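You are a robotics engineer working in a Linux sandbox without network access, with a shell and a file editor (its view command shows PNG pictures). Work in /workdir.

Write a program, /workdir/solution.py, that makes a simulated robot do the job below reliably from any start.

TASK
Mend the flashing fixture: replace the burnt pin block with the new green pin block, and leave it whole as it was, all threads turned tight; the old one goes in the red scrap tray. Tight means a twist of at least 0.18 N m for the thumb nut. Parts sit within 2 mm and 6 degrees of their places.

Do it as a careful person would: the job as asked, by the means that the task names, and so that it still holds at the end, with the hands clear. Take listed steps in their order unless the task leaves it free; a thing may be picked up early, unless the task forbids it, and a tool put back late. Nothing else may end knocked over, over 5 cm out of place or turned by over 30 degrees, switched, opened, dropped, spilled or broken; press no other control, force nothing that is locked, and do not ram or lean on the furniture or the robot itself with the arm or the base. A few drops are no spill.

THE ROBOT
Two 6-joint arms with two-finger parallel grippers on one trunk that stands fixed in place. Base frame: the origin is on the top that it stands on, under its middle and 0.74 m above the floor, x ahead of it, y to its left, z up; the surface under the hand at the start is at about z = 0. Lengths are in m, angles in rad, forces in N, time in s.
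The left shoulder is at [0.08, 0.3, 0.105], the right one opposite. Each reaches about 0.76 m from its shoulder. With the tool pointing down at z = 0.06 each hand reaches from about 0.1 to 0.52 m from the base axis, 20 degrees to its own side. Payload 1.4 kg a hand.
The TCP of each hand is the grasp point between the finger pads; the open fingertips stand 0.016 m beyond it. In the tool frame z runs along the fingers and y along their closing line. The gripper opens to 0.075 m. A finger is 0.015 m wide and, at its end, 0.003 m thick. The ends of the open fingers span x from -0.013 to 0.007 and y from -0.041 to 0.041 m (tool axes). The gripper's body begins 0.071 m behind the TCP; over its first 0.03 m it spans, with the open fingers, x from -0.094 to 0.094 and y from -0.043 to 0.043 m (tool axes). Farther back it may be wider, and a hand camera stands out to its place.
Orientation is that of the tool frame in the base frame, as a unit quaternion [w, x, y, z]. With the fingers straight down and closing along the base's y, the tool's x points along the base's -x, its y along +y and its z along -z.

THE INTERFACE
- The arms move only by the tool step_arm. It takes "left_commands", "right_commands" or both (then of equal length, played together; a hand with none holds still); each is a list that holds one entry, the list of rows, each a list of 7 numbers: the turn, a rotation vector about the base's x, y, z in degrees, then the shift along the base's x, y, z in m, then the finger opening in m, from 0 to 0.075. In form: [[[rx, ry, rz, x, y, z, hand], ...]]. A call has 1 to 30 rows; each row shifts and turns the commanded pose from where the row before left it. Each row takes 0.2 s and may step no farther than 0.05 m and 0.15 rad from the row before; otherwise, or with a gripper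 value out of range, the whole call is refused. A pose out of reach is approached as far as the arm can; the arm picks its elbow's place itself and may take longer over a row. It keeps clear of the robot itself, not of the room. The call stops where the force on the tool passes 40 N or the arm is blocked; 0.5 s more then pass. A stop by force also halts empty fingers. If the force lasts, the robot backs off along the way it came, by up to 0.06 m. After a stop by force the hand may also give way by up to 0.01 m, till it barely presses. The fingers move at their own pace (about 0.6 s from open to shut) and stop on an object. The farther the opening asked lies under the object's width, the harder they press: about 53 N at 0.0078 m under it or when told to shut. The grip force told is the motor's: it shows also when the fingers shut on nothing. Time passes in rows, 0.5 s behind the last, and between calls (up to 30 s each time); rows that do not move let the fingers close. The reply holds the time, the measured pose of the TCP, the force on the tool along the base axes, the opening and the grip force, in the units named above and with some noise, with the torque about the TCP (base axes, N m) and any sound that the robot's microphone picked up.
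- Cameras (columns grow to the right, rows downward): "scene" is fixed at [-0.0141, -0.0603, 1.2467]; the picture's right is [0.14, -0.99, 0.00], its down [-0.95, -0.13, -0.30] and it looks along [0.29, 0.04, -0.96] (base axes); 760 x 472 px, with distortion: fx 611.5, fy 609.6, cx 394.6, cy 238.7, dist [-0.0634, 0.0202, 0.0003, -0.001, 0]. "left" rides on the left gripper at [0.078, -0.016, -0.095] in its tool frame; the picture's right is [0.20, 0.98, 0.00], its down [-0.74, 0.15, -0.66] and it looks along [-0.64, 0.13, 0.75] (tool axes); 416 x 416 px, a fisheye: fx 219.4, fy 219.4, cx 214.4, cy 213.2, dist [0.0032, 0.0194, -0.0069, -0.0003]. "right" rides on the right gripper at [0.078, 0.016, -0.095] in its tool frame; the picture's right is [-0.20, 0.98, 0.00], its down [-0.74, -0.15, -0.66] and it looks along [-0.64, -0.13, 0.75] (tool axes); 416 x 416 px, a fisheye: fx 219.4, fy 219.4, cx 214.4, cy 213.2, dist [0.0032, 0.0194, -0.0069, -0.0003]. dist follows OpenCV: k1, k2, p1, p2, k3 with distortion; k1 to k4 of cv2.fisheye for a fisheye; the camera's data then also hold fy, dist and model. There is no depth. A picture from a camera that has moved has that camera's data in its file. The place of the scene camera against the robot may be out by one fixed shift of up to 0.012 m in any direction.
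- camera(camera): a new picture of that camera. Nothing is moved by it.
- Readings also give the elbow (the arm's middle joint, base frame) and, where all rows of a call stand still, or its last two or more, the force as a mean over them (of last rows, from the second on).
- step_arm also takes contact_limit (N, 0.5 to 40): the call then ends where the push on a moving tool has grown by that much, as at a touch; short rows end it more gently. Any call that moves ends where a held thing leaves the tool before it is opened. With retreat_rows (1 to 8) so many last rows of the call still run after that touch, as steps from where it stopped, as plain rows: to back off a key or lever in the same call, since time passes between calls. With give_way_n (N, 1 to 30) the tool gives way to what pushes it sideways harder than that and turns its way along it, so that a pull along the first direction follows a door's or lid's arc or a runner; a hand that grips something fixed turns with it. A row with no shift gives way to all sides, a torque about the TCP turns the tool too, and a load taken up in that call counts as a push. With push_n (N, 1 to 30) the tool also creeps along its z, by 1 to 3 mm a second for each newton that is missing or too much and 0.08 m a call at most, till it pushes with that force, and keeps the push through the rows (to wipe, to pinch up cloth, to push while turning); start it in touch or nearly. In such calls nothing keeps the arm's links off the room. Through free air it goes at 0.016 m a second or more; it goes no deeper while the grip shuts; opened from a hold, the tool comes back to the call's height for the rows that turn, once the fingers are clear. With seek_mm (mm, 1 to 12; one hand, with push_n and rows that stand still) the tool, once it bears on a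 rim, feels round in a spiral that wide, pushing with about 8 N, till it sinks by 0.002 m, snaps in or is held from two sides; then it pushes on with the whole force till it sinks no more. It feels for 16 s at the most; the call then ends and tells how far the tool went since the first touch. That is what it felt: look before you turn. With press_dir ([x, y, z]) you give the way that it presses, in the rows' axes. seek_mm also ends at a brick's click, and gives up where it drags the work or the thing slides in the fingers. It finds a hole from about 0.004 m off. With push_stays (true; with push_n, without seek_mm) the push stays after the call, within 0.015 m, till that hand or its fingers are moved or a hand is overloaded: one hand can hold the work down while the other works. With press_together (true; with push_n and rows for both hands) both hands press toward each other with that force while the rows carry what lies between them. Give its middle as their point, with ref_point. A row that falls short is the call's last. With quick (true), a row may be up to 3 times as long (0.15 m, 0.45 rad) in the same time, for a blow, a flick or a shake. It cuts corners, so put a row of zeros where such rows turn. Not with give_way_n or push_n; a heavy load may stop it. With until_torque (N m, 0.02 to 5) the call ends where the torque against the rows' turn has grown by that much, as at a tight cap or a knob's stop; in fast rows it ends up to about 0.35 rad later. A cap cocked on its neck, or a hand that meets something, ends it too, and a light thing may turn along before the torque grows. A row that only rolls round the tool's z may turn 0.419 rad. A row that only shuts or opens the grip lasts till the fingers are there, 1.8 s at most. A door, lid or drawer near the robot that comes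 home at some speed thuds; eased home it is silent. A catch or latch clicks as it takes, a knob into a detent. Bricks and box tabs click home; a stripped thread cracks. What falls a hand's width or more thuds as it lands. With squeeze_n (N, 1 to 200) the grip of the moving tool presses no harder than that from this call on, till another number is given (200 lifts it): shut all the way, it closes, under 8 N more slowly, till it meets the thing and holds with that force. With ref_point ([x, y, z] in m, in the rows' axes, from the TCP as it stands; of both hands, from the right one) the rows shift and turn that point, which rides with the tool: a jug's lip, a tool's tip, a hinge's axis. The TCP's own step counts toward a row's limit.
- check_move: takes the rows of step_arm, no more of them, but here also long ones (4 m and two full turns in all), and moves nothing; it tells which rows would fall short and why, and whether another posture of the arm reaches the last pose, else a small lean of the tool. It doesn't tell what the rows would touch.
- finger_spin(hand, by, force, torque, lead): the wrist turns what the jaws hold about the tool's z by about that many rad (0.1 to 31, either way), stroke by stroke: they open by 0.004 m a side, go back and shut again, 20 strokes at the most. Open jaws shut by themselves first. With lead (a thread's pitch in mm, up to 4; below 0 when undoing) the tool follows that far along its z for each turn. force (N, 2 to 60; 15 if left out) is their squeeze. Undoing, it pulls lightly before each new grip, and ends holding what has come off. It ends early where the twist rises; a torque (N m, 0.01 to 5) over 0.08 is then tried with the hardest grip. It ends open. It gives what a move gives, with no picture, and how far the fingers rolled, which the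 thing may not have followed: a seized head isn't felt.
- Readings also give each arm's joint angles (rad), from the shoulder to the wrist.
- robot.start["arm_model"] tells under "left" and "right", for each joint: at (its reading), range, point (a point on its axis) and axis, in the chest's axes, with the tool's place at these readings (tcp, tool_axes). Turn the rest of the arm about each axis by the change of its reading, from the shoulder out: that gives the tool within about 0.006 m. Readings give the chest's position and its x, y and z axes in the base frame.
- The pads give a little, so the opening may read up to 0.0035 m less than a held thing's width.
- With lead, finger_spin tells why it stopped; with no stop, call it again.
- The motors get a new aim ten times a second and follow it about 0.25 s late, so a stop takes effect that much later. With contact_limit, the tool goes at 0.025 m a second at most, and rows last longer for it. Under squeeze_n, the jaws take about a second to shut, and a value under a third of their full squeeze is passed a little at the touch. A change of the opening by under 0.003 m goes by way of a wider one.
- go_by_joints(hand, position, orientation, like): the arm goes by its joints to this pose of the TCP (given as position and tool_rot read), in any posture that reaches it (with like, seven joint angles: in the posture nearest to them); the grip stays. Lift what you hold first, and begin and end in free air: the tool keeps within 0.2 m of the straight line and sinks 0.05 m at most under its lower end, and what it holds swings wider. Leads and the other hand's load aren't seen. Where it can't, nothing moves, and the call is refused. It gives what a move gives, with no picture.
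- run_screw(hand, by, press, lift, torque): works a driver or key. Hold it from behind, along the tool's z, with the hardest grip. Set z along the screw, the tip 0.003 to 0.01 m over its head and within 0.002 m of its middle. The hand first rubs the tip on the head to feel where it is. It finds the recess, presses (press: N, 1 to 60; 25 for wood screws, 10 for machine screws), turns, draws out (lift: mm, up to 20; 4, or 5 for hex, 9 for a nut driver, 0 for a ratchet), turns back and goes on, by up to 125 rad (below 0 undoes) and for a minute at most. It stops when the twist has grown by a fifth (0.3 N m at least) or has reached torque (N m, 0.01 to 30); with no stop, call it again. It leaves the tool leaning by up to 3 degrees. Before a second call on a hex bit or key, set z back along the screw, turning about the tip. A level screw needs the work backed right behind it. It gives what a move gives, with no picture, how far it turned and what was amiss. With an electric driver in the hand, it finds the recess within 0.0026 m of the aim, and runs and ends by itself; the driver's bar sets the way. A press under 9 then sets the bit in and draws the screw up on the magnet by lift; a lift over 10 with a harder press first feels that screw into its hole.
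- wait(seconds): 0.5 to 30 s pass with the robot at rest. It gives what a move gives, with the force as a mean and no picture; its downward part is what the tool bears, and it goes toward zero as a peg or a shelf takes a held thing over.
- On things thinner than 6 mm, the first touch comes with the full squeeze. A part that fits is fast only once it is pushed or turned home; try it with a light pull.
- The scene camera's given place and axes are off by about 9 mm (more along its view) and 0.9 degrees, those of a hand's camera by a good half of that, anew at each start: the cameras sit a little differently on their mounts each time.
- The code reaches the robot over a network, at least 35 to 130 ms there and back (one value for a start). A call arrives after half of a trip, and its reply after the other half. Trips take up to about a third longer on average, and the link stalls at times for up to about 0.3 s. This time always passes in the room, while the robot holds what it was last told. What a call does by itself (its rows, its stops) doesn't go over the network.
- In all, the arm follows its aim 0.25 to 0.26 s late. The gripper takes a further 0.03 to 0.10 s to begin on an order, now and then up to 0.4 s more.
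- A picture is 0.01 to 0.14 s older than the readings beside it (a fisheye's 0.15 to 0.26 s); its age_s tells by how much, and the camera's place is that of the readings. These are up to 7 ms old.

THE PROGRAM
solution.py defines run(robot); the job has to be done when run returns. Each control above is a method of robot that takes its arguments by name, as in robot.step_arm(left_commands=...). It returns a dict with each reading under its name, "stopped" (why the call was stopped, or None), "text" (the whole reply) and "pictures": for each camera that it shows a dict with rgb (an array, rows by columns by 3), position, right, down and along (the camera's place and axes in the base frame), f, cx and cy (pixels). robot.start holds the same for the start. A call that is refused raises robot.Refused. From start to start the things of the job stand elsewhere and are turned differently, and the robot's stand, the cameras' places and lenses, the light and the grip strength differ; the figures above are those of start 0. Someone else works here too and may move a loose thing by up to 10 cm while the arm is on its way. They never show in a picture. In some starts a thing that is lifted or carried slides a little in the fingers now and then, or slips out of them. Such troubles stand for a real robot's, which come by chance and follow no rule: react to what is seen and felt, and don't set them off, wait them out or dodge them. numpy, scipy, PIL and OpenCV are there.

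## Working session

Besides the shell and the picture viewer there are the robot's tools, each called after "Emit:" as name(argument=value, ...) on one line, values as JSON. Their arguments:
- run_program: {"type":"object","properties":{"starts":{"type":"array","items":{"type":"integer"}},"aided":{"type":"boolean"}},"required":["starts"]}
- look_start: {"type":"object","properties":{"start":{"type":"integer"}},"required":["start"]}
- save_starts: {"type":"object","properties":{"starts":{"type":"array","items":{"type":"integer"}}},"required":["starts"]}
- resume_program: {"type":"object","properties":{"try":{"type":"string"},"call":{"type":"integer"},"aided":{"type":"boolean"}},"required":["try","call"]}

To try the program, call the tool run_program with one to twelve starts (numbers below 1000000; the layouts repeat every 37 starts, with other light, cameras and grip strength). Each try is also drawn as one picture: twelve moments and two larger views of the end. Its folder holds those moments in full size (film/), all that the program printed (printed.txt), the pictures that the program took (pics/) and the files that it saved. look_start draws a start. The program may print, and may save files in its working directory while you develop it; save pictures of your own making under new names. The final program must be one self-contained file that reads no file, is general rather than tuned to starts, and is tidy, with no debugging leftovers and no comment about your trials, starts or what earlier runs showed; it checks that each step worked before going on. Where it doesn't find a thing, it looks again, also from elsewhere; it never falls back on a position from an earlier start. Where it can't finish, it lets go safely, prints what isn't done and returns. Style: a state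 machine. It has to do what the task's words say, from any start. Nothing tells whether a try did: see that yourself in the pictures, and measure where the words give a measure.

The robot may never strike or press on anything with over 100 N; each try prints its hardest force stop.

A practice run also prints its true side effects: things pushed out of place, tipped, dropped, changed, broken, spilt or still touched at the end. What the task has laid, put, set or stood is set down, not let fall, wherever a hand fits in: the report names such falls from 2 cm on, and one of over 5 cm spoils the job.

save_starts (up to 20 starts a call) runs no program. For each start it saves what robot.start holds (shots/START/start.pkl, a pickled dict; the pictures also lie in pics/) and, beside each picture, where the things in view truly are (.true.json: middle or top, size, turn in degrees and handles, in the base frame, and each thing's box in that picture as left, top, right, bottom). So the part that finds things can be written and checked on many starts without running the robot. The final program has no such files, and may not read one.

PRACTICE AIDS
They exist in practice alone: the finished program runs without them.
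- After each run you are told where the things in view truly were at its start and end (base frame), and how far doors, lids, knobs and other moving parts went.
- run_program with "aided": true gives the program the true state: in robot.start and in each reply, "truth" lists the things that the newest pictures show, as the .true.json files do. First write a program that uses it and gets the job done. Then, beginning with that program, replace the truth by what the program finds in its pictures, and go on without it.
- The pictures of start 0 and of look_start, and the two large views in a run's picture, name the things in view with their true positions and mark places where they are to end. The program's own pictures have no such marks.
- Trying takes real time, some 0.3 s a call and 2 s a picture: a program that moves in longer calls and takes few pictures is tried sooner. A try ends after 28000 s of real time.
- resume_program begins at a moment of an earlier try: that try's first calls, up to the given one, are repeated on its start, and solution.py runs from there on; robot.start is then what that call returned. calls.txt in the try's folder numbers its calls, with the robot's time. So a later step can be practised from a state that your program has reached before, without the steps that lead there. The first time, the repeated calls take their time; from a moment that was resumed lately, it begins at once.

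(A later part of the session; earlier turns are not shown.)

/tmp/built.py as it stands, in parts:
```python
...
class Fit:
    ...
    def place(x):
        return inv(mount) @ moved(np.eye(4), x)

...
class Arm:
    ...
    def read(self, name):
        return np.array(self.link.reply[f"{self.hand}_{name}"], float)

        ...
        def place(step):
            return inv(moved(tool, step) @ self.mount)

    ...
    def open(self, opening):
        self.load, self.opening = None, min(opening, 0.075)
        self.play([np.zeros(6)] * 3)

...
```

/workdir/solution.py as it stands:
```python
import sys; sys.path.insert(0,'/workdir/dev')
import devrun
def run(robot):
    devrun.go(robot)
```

```bash
cd /workdir; cat dev/src/e_bench.py dev/src/f_plan.py; cat dev/devrun.py dev/harness.py dev/lib.py
```

```text
# ---------------------------------------------------------------- the bench

class Thing:
    """Something on the bench, and its frame as last seen."""

    def __init__(self, name, shape, period):
        self.name, self.shape = name, shape
        self.period = period * DEG  # the turn after which it looks the same; 0 if it is round
        self.frame, self.seated = None, False
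        self.misses = []  # places where a close look did not find it
        self.points = shape_points(shape)
        self.size = np.ptp(self.points, axis=0)
        self.top = self.points[:, 2].max()


# A way to take a part: the tool's frame in the part's, the width there and the opening to come down with.
# Grips that differ only in their lean are of one kind. A makeshift serves only to move it to a free spot.
Grip = namedtuple("Grip", "tool width opening kind makeshift")


def grips(places, width, opening, turns, leans=(0,), makeshift=False):
    """Grips with the fingertips at each of the places, and the tool turned and leaning by these degrees."""
    return [Grip(tool_at(place + UP * FINGER_NEAR * abs(lean) * DEG, turn * DEG, lean * DEG) @ pose(-UP * FINGER_REACH),
                 width, opening, (place, turn), makeshift) for place in places for turn in turns for lean in leans]


class Part(Thing):
    """A piece of the fixture.

    seat is its foot in the fixture's frame, entry the foot's height where it first meets the fixture.
    """

    def __init__(self, name, shape, period, seat, entry, ways, squeeze=40):
        super().__init__(name, shape, period)
        self.seat, self.entry, self.grips, self.squeeze = pose(seat), entry, ways, squeeze
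        self.spot = None  # a place on the mat that is kept free for it
        self.tight = True  # only a nut can be loose


class Nut(Part):
    """A thumb nut. Its seat is where the thread begins; screwed home, its foot is at HOME."""

    HOME, PITCH, WIDTH = 0.059, 0.001, 0.0256

    def __init__(self, name, y):
        super().__init__(name, NUT, 0, (0, y, 0.065), STUD_TOP,
                         grips([(0, 0, 0.006)], self.WIDTH, 0.046, range(0, 360, 30)))


class Bench:
    """What lies where. The fixture as the scene camera sees it anchors all frames."""

    LABEL = np.array([[x, y, 0.015] for x in (-0.0175, -0.0165) for y in np.linspace(-0.0155, -0.0095, 7)])
    TRAY_FLOOR = 0.004
    LEVELS = (0, 0.018, 0.033, 0.04, 0.059)  # the mat and the tops of base, block, plate and bridge
    # How a thing may lie on the mat, in its seat, and elsewhere on the fixture.
    LEVEL, FLAT, TILTED = spread(6, 6, 1.5, 1, 1, 15), spread(2, 2, 0.2, 0.3, 0.3, 15), spread(4, 4, 3, 4, 4, 15)

    def __init__(self):
        block = (90, (0, 0, 0.018), 0.022, grips([(0, 0, 0.0095)], 0.042, 0.062, (0, 90, 180, 270), (0, -10, 10, -20, 20)))
        self.old = Part("burnt pin block", OLD_BLOCK, *block)
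        self.new = Part("green pin block", NEW_BLOCK, *block)
        self.plate = Part("nest plate", PLATE, 180, (0, 0, 0.034), STUD_TOP,
                          grips([(0, 0, 0.0008)], 0.05, 0.07, (90, 270), (0, -6, 6))
                          + grips([(x, 0, 0.0008) for x in (-0.021, 0.021)], 0.008, 0.024, (90, 270), makeshift=True))
        self.board = Part("reference board", BOARD, 360, (0, 0, 0.037), 0.04,
                          grips([(-0.003, 0, 0.0037)], 0.023, 0.05, (90, 270), (0, -4, 4)), squeeze=20)
        self.bridge = Part("red bridge", BRIDGE, 180, (0, 0, 0.04), STUD_TOP,
                           grips([(0, 0, 0.008)], 0.022, 0.042, (90, 270), (0, -8, 8))
                           + grips([(0, y, 0.008) for y in (-0.05, 0.05)], 0.022, 0.034, (90, 270), makeshift=True))
        self.nuts = [Nut("left thumb nut", STUD_Y), Nut("right thumb nut", -STUD_Y)]
        self.base, self.tray = Thing("base", BASE, 180), Thing("scrap tray", TRAY, 90)
        self.stack = [self.plate, self.board, self.bridge, *self.nuts]  # over the pin block, from the bottom up
        self.scrapped = self.label_read = False
        self.bare = np.zeros(BENCH_CELLS.shape[:2], bool)

    def seat_of(self, part):
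        return self.base.frame @ part.seat

    def goals(self, part):
        """The frames that the part may end in."""
        frame = raised(self.tray.frame, self.TRAY_FLOOR) if part is self.old else self.seat_of(part)
        turns = range(0, 360, 30) if part is self.old or part in self.nuts else [0]
        return [frame @ flat_pose(0, 0, 0, turn * DEG) for turn in turns]

    def due(self):
        """The parts that still need work, in order: down to the burnt block, then up again."""
        if self.old.seated or self.at_seat(self.old, self.old.frame):
            return [part for part in self.stack[::-1] if self.on_fixture(part.frame)] + [self.old]
        return [self.old] * (not self.scrapped) + [part for part in (self.new, *self.stack)
                                                   if not (part.seated and part.tight)]

    def things(self, *but):
        """All that is known to lie about, as (shape, frame)."""
        return [(thing.shape, thing.frame) for thing in (self.base, self.old, self.new, self.tray, *self.stack)
                if thing.frame is not None and thing not in but]

    def landmarks(self):
        return [self.base] + [part for part in (self.plate, self.bridge) if part.seated]

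    def on_fixture(self, frame):
        return (np.abs(apply(inv(self.base.frame), frame[:3, 3])[:2]) < BASE[0].hi[:2]).all()

    def at_seat(self, part, frame):
        """Whether the part, at this frame, lies in its seat or very near it."""
        return norm(gap(frame, self.seat_of(part))[:3]) < 0.008

    def headroom(self, part, frame):
        """How far the part has to be lifted from this frame to come clear."""
        return max(0.012, (part.entry + 0.004 - frame[2, 3]) * self.on_fixture(frame))

    # Finding things in pictures

    def find_fixture(self, picture):
        """Place the assembled fixture; tells whether it was found."""
        places = {part: flat_pose(*part.seat[:2, 3], Nut.HOME if part in self.nuts else part.seat[2, 3])
                  for part in (self.old, *self.stack)}
        parts = [(BASE, np.eye(4))] + [(part.shape, places[part]) for part in (self.plate, self.bridge, *self.nuts)]
        found = [search(picture, flat_pose(*middle[:2]), parts, 0.024, np.arange(-9, 10, 3) * DEG, grain=0.003)
                 for middle in blobs(picture, "red", 0.055, 8e-4, 6e-3)]
        score, frame = max(found, key=lambda x: x[0], default=(0, None))
        if score < 0.45:
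            return False
        fit = Fit(picture, lambda step: inv(picture.camera) @ moved(frame, step),
                  spread(5, 5, 0.01, 0.01, 0.01, 3), parts, reaches=(3, 2, 2))
        self.base.frame = levelled(moved(frame, fit.step), 0)
        for part, place in places.items():
            part.frame, part.seated = self.base.frame @ place, True
        return True

    def fit(self, picture, thing, frame, prior):
        """How well the picture shows the thing near this frame, from 0 to 1, and its frame there."""
        parts, others = [(thing.shape, np.eye(4))], self.things(thing) + picture.carried

        def guess():
            yaws = np.arange(-9, 10, 3) * DEG if thing.period else [0]
            return gap(search(picture, frame, parts, 0.012, yaws, others)[1], frame)

        fit = best_fit(picture, lambda step: inv(picture.camera) @ moved(frame, step), prior, parts,
                       [(shape, inv(frame) @ at) for shape, at in others], guess)
        return fit.quality * (fit.count >= 20), moved(frame, fit.step)

    def discover(self, picture, thing, level=0.0):
        """Where the thing seems to lie, on the mat or on this level of the fixture; or None."""
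        parts, others = [(thing.shape, np.eye(4))], self.things(thing) + picture.carried
        mark = thing.shape[0]
        area = np.prod(np.ptp(mark.samples[0], axis=0)[:2])
        grain = 0.002 if area < 0.0015 else 0.003
        yaws = np.arange(-thing.period / 2, thing.period / 2 + 1e-6, 3.2 * grain / norm(thing.size[:2]))
        last = 0.0 if thing.frame is None else yaw_of(thing.frame)
        farthest = self.base.frame[0, 3] + (0.14 if thing is self.plate else 0.19)  # the wood behind is tan too
        frames = [flat_pose(*middle[:2], level, last)
                  for middle in blobs(picture, mark.hue, level + 0.7 * thing.top, 0.2 * area, 3 * area, others)]
        found = [search(picture, frame, parts, 0.012 + 0.12 * thing.size.max(), yaws, others, grain)
                 for frame in frames
                 if (self.on_fixture(frame) if level else frame[0, 3] < farthest)]

        def credible(frame):
            eye, points = picture.camera[:3, 3], apply(frame, thing.points)
            shown = picture.sees(picture.where(points)) & ~hidden(eye, points + unit(eye - points) * 0.003, others)
            return (shown.mean() > 0.6 and norm(frame[:3, 3] - eye) < 1.7 * eye[2]
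                    and (thing is self.tray or clearance(points.mean(0)[None], others) > 0.003)
                    and all(norm(miss[:2] - frame[:2, 3]) > 0.015 for miss in thing.misses))

        return next((frame for score, frame in sorted(found, key=lambda x: -x[0]) if score > 0.45 and credible(frame)),
                    None)

    def locate(self, picture, thing):
        """Update where a loose thing lies: about where it was, or else anywhere; tells whether it shows."""
        def best_of(frames):
            return max((self.fit(picture, thing, frame, self.TILTED if frame[2, 3] > 0.01 else self.LEVEL)
                        for frame in frames if frame is not None), key=lambda x: x[0], default=(0, None))

        quality, frame = best_of(self.resting(thing))
        if isinstance(thing, Part) and quality and norm(gap(frame, self.seat_of(thing))[:2]) < 0.006:
            flat, seated = self.fit(picture, thing, levelled(frame, thing.seat[2, 3]), self.FLAT)
            if flat > min(quality - 0.1, 0.75):
                quality, frame = flat, seated
        if quality < 0.85:
            levels = self.LEVELS if thing.frame is not None and thing.frame[2, 3] > 0.01 else [0]
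            better, elsewhere = best_of(self.discover(picture, thing, level) for level in levels)
            if better > max(quality + 0.1, 0.68):
                quality, frame = better, elsewhere
                self.label_read &= thing is not self.new
        if quality < 0.6:
            return False
        thing.frame = frame if frame[2, 3] > 0.01 else levelled(frame, self.floor(thing, frame))
        if thing is self.new and not self.label_read and norm(picture.camera[:3, 3] - frame[:3, 3]) < 0.22:
            self.read_label(picture)
        if thing is self.old:
            self.scrapped = thing.frame[2, 3] == self.TRAY_FLOOR
        return True

    def floor(self, thing, frame):
        """The height of the tray's floor if the thing lies over it, else that of the mat."""
        if thing is self.tray or self.tray.frame is None:
            return 0.0
        return self.TRAY_FLOOR * (np.abs(apply(inv(self.tray.frame), frame[:3, 3])[:2]) < 0.04).all()

    def resting(self, thing):
        """Frames in which the thing may have come to rest from where it last was."""
        frame = thing.frame
        if frame is None:
            return []
        if thing is self.tray or not self.on_fixture(frame):
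            return [levelled(frame, self.floor(thing, frame))]
        seat = levelled(frame, thing.seat[2, 3])
        return [seat, frame] if norm(gap(seat, self.seat_of(thing))[:2]) < 0.006 else [frame]

    def shows_seated(self, pictures, part):
        """Whether the pictures agree that the part lies in its seat; one that stands high seems to shift."""
        fits = [self.fit(picture, part, self.seat_of(part), self.FLAT) for picture in pictures]
        offs = np.array([gap(frame, self.seat_of(part)) for _, frame in fits])
        off = offs.mean(0)
        return (all(picture.oriented and quality > 0.6 for picture, (quality, _) in zip(pictures, fits))
                and norm(np.ptp(offs[:, :2], axis=0)) < 0.0016
                and norm(off[:2]) < 0.002 and (abs(off[5]) < 4 * DEG or not part.period))

    def read_label(self, picture):
        """Turn the green block's frame so that its label lies where the seated block's belongs."""
        frames = [self.new.frame @ flat_pose(0, 0, 0, k * np.pi / 2) for k in range(4)]
        pixels = picture.where(np.array([apply(turned, self.LABEL) for turned in frames]))
        colours = sample(picture.image, pixels).mean(1)
        whiteness = np.where(picture.sees(pixels).all(1), colours[:, 0] / (colours[:, 1] + 0.05), np.nan)
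        shown = np.sort(whiteness[~np.isnan(whiteness)])
        if len(shown) >= 3 and shown[-1] > shown[-2] + 0.12:
            self.new.frame, self.label_read = frames[np.nanargmax(whiteness)], True

    # Room on the mat

    def note_mat(self, picture):
        seen, bare = bare_cells(picture, self.things())
        self.bare[seen] = bare[seen]

    def note_strays(self, picture):
        """Mark where something has come to lie on the mat."""
        self.bare &= ~coloured_cells(picture, self.things() + picture.carried)

    def room(self, part):
        """For each cell, how far it lies from all that is in the part's way."""
        taken = self.things(part) + [(other.shape, other.spot) for other in self.stack
                                     if other.spot is not None and other is not part]
        free = cv2.morphologyEx(self.bare.astype(np.uint8), cv2.MORPH_CLOSE, np.ones((2, 2)))
        for shape, frame in taken:
            corners = (apply(frame, shape_points(shape)) - BENCH_CELLS[0, 0])[:, 1::-1] / CELL
            cv2.fillConvexPoly(free, cv2.convexHull(np.round(corners).astype(np.int32)), 0)
        free[BENCH_CELLS[..., 0] < 0.1] = 0
        return cv2.distanceTransform(free, cv2.DIST_L2, 5) * CELL

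    @staticmethod
    def room_at(room, part, places, yaw):
        """The least room round the part at each of these places."""
        points = places[:, None] + apply(flat_pose(0, 0, 0, yaw), part.points[::3])
        return sample(room, (points - BENCH_CELLS[0, 0])[..., 1::-1] / CELL).min(1)

    def is_free(self, part, spot):
        return self.room_at(self.room(part), part, spot[None, :3, 3], yaw_of(spot))[0] > 0.01

    def free_spots(self, part):
        """Frames on bare mat with room for the part and the fingers, the handiest first."""
        middle, room, places = self.base.frame[:3, 3], self.room(part), BENCH_CELLS[::7, ::7].reshape(-1, 3)
        places = places[norm(places - middle) < 0.27]
        spots = []
        for turn in np.arange(-180, 180, 30) * DEG:
            yaw = yaw_of(self.base.frame) + turn
            margin = self.room_at(room, part, places, yaw)
            cost = (norm(places - middle) + 8 * np.maximum(0.026 - margin, 0) + 0.015 * abs(turn)
                    + 0.5 * np.maximum(places[:, 0] - middle[0], 0))
            spots += [(cost[k], *places[k, :2], yaw) for k in np.flatnonzero(margin > 0.014)]
        return [flat_pose(x, y, 0, yaw) for _, x, y, yaw in sorted(spots)]

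    def overreach(self, points):
        """How far the points go behind the mat, where the card leans, or towards the camera's pole."""
        behind = points[:, 0] - self.base.frame[0, 3] - 0.13 - 0.7 * points[:, 2]
        return max(0.0, behind.max(), 0.075 - norm(points[:, :2] - POLE).min())


# ---------------------------------------------------------------- planning

Hold = namedtuple("Hold", "effort arm grip")


class Planner:
    """Chooses arms, grips, parking spots and routes."""

    def __init__(self, bench, arms):
        self.bench, self.arms = bench, arms
        self.failures = Counter()  # by part, arm and kind of grip, where the part now lies

    def effort(self, arm, grip, part, frame):
        """How awkward it is to hold the part like this at that frame; infinite if it cannot be done."""
        bench, tool, seated = self.bench, frame @ grip.tool, self.bench.at_seat(part, frame)
        across = -arm.side * tool[1, 3]  # towards the other arm
        if across > 0.11 or (seated and grip.makeshift):
            return np.inf
        slack = arm.slack(raised(tool, bench.headroom(part, frame)))
        if slack < -2 * DEG or arm.slack(tool) < DEG:
            return np.inf
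        points = apply(tool, hand_points(grip.opening))
        room = 0.012 if seated else min(clearance(points, bench.things(part)), 0.012)
        if room < 0.002:
            return np.inf
        return (np.exp(1 - slack / (4 * DEG)) + tilt_of(tool[:3, :3] @ DOWN) / (15 * DEG) + 0.012 / room - 1
                + 100 * bench.overreach(points) + 20 * max(across - 0.07, 0))

    def holds(self, part, frames):
        """Each arm and grip with its least effort over these frames."""
        return [Hold(min(self.effort(arm, grip, part, frame) for frame in frames), arm, grip)
                for arm in self.arms for grip in part.grips]

    @staticmethod
    def easiest(holds, count=1):
        return sorted((hold for hold in holds if hold.effort < np.inf), key=lambda hold: hold.effort)[:count]

    def choose_hold(self, part, to_goal):
        """How to take the part: with a grip that also serves at its goal if there is one."""
        here = self.holds(part, [part.frame])
        there = self.holds(part, self.bench.goals(part)) if to_goal else here
        relay = 3 + min(b.effort for b in there)
        found = self.easiest(a._replace(effort=a.effort + (relay if a.grip.makeshift else min(b.effort, relay))
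                                        + 2.5 * self.failures[part, a.arm, a.grip.kind]) for a, b in zip(here, there))
        if not found:
            raise Trouble(f"no hand can take the {part.name} to where it has to go")
        return found[0]

    def choose_goal(self, arm, grip, part):
        """The goal frame for the part in this grip, or None if it had better be taken afresh."""
        goals = self.bench.goals(part)
        efforts = [self.effort(arm, grip, part, goal) for goal in goals]
        if min(efforts) < 4 or min(efforts) < 4 + min(hold.effort for hold in self.holds(part, goals)):
            return goals[np.argmin(efforts)]
        return None

    def choose_spot(self, arm, grip, part):
        """A free spot where this grip can put the part down, and from which it can be taken on."""
        onward = self.easiest(self.holds(part, self.bench.goals(part)), 6)
        kept = [part.spot] if part.spot is not None and self.bench.is_free(part, part.spot) else []
        best = (np.inf, None)
        for spot in (kept + self.bench.free_spots(part))[:1500]:
            effort = self.effort(arm, grip, part, spot)
            if effort < best[0]:
                effort += min((hold.effort - onward[0].effort + self.effort(hold.arm, hold.grip, part, spot)
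                               for hold in onward), default=np.inf)
                best = min(best, (effort, spot), key=lambda x: x[0])
            if best[0] < 1.5:
                break
        if best[1] is None:
            raise Trouble(f"there is no room to put the {part.name} down")
        return best[1]

    def spinner(self, nut):
        """The arm that best reaches the nut through a whole stroke."""
        place = (self.bench.seat_of(nut) @ nut.grips[0].tool)[:3, 3]
        return max(self.arms, key=lambda arm: arm.slack(tool_at(place, arm.chain.bearing(place))))

    def route(self, arm, goal):
        """Tool frames from where the arm is to the goal: up, across as low as is clear, and down."""
        start, others = arm.tool(), self.bench.things()
        points = hand_points(max(arm.opening, float(arm.read("opening"))))
        if arm.load:
            points = np.vstack([points, apply(arm.hold, arm.load.points)])
        for height in np.arange(max(start[2, 3], goal[2, 3]), 0.2, 0.008):
            over = [raised(frame, height - frame[2, 3]) for frame in (start, goal)]
            across = arm.path(*over)
            swept = np.vstack([apply(frame, points) for frame in across])
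            if swept[:, 2].min() > 0.033 and clearance(swept[swept[:, 2] < 0.1], others) > 0.014:
                return arm.path(start, over[0])[1:] + across[1:] + arm.path(over[1], goal)[1:]
        raise Trouble(f"the {arm.hand} arm has no clear way")


"""Development runner: traces the states, logs all calls, dumps the state at each transition."""
import sys,os,pickle,time,json,traceback
sys.path.insert(0,'/workdir/dev')
import numpy as np
import lib
from lib import *
from harness import Logged
CFG=json.load(open('/workdir/dev/cfg.json')) if os.path.exists('/workdir/dev/cfg.json') else {}
def tstr(r,name):
    if 'nut' in name: name='thumb nut'
    t=r.truth(name) or []
    return ' '.join(f"{(np.array(x['centre'])*1000).round(1).tolist()} y{x['yaw']} t{x['tilt']}" for x in t)
def hooks(r,N):
    V=CFG.get('verbose')
    r.looks=[]
    tb=Arm.take_bearings
    def take(self,p,parts,others=(),least=.55):
        cam=p.camera; f=tb(self,p,parts,others,least)
        r.looks.append(dict(n=N(),hand=self.hand,before=cam,camera=p.camera,mount=self.mount,opening=float(self.read('opening')),parts=parts,others=others,quality=f.quality,count=f.count,step=f.step,pixels=getattr(f,'pixels',None),met=getattr(f,'met',None),hold=self.hold if self.load else None,load=self.load and self.load.name,tool=self.tool(),doubt=self.tool_doubt()))
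        return f
    Arm.take_bearings=take
    lo=Arm.lower
    def lower(self,tool,expected,**k):
        x=lo(self,tool,expected,**k); print(f'    [{N()}] lower {x} z-expected {(self.tool()[2,3]-expected)*1000:.1f} xy {gap(self.tool(),tool)[:2]*1000}'); return x
    Arm.lower=lower
    nh=Job.nut_height
    def nut_height(self,nut):
        h=nh(self,nut); r.nh.append(f'{h*1000:.1f}/{nut.frame[2,3]*1000:.1f}'); return h
    Job.nut_height=nut_height; r.nh=[]
    ss=Bench.shows_seated
    def shows_seated(self,pictures,part):
        x=ss(self,pictures,part); o=[]
        for picture in pictures:
            q,f=self.fit(picture,part,self.seat_of(part),self.FLAT); off=gap(f,self.seat_of(part)); o.append(f'{off[:2]*1000} {off[5]/DEG:.1f} q{q:.2f}')
        print(f'    [{N()}] seat off',*o,x); return x
    Bench.shows_seated=shows_seated
def go(robot):
    out=sys.stdout; sys.stdout=open('trace.txt','w',buffering=1)
    try: go2(robot)
    except Exception: traceback.print_exc(file=sys.stdout); raise
    finally:
        sys.stdout.close(); sys.stdout=out
        print(*[l[:110] for l in open('trace.txt') if not l.startswith(('[',' '))][-7:],sep='')
def go2(robot):
    r=Logged(robot); n0=0; hooks(r,lambda:n0+len(r.log)-1)
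    os.makedirs('st',exist_ok=True)
    try:
        if CFG.get('resume'):
            job,name,n0=r.load(CFG['resume']); name=CFG.get('state') or name; state=getattr(job,name)
            if CFG.get('exec'): exec(CFG['exec'])
        else:
            job=Job(r); state=job.begin
        while state:
            n=n0+len(r.log)-1; t=time.time(); name=state.__name__
            r.dump((job,name,n),f'st/{n:04d}_{name}.pkl')
            state=job.advance(state)
            p=job.part
            if name not in('choose','deliver'):
                print(f"[{n}] {name} {job.arm.hand[0]} {p.name if p else ''} {job.link.reply.get('time_s',0):.0f}s/{time.time()-t:.0f}s",tstr(r,p.name) if p else '',flush=True)
            if r.nh: print('    nut',*r.nh); r.nh.clear()
            if CFG.get('exp') and name=='allot': __import__(CFG['exp']).go(job,r); break
            if CFG.get('stop') and eval(CFG['stop']): break
    finally:
        r.save(); pickle.dump(r.looks,open('looks.pkl','wb'))
"""Development wrapper: logs every call, and can replay a log."""
import pickle,os
def load_log(run):
    import glob,numpy as np
    from PIL import Image
    log=pickle.load(open(run+'/log.pkl','rb')); cams=[(k['camera'],r) for n,k,r in log if n=='camera']
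    fs=sorted(glob.glob(run+'/pics/*.png'),key=lambda f:int(os.path.basename(f).split('_')[0])); fs=fs[len(fs)-len(cams):]
    for f,(c,r) in zip(fs,cams):
        assert f.endswith(c+'.png'),(f,c)
        if r['pictures'][c]['rgb'] is None: r['pictures'][c]['rgb']=np.asarray(Image.open(f).convert('RGB'))
    return log
class Logged:
    def __init__(s,robot):
        s.robot=robot; s.start=robot.start; s.Refused=robot.Refused; s.log=[('start',{},robot.start)]
    def __getattr__(s,name):
        if name.startswith('__'): raise AttributeError(name)
        def f(**k):
            r=getattr(s.robot,name)(**k); q=r
            if name=='camera':
                q=dict(r,pictures={c:dict(p,rgb=None) for c,p in r['pictures'].items()})
            s.log.append((name,k,q)); return r
        return f
    def save(s): pickle.dump(s.log,open('log.pkl','wb'))
    def truth(s,name):
        for e in s.log[::-1]:
            t=e[-1].get('truth')
            if t:
                t=[x for x in (t['things'] if isinstance(t,dict) else t) if x['name']==name and 'centre' in x]
                if t: return t
    def dump(s,obj,name):
        class P(pickle.Pickler):
            def persistent_id(_,o): return 'robot' if o is s else None
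        with open(name,'wb') as f: P(f).dump(obj)
    def load(s,name):
        class U(pickle.Unpickler):
            def persistent_load(_,p): return s
        return U(open(name,'rb')).load()
class Replay:
    """Plays a log back, whatever is asked."""
    class Refused(Exception): pass
    def __init__(s,path): s.log=load_log(os.path.dirname(path)); s.start=s.log[0][2]; s.i=0
    def __getattr__(s,name):
        if name.startswith('__'): raise AttributeError(name)
        def f(**k):
            s.i+=1; assert s.log[s.i][0]==name,(s.i,name,s.log[s.i][0]); return s.log[s.i][2]
        return f
import glob,pickle,sys,time,json
from PIL import Image
SRC=''.join(open(f).read() for f in sorted(glob.glob('/workdir/dev/src/*.py')))
open('/tmp/built.py','w').write(SRC)
exec(compile(SRC,'/tmp/built.py','exec'))
np.set_printoptions(precision=2,suppress=True,linewidth=200)
def draw(pic,fits,S=2):
    im=cv2.resize(pic.rgb,None,fx=S,fy=S,interpolation=cv2.INTER_CUBIC)
    for f in fits:
        if hasattr(f,'pixels'):
            for p,g in zip(f.pixels,f.met): cv2.circle(im,tuple(np.round((p+.5)*S-.5).astype(int).tolist()),1,(0,255,0) if g else (255,0,255),-1)
    return im
def truths(i):
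    d={}
    for c in('scene','left','right'):
        for x in json.load(open(f'/workdir/shots/{i}/pics/000_{c}.true.json'))['things']:
            if 'centre' in x: d[x['name']]=x
    return d
def topview(pic,frame,half,z,res=.0001):
    """base +x up, base +y left"""
    t=np.arange(half,-half,-res); g=np.stack(np.meshgrid(t,t,[z],indexing='ij'),-1)[:,:,0]
    px=pic.where(apply(frame,g)).astype(np.float32)
    im=cv2.remap(pic.rgb,px[...,0],px[...,1],cv2.INTER_CUBIC)
    return im
def grid(im,half,step=.005):
    im=im.copy(); n=len(im)
    for v in np.arange(-20,21)*step:
        k=int(round((half-v)/(2*half)*n))
        if 0<=k<n: im[k,::6]=im[::6,k]=(255,0,0) if abs(v)<1e-9 else (0,255,255)
    return im
def sheet(ims,cols,out='/workdir/v/a.png'):
    h=max(i.shape[0] for i in ims); w=max(i.shape[1] for i in ims); W=np.zeros((h*((len(ims)+cols-1)//cols),w*cols,3),np.uint8)
    for k,i in enumerate(ims): W[h*(k//cols):h*(k//cols)+i.shape[0],w*(k%cols):w*(k%cols)+i.shape[1]]=i
    Image.fromarray(W).save(out)
```

```bash
cd /workdir; echo '{"stop":"sum(job.troubles.values())>=5 or max(job.visits.values())>=7"}' > dev/cfg.json; cp solution.py dev/wrapper.py
cat > dev/head.txt <<'EOF'
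"""Mend the flashing fixture: swap the burnt pin block for the green one.

The two thumb nuts come off, then the bridge, the reference board and the nest plate, and each is
parked on bare mat. The burnt block goes in the scrap tray and the green one takes its place. The
stack goes back as it was, and the nuts are run down and tightened.

The arms' readings lie millimetres and degrees from the truth, so each hand finds its place by
fitting the outlines of known shapes to its camera's pictures. The state machine is the class Job.
"""

EOF
cat > dev/build.sh <<'EOF'
#!/bin/bash
cat /workdir/dev/head.txt /workdir/dev/src/*.py > /workdir/solution.py
python3 -m pyflakes /workdir/solution.py 2>/dev/null; python3 -c "import ast;ast.parse(open('/workdir/solution.py').read())" && wc -l /workdir/solution.py
EOF
chmod +x dev/build.sh; nproc; df -h /workdir | tail -1; du -sh runs
```

```text
2
/dev/vda        252G  6.7G   75G   9% /
4.4G	runs
```

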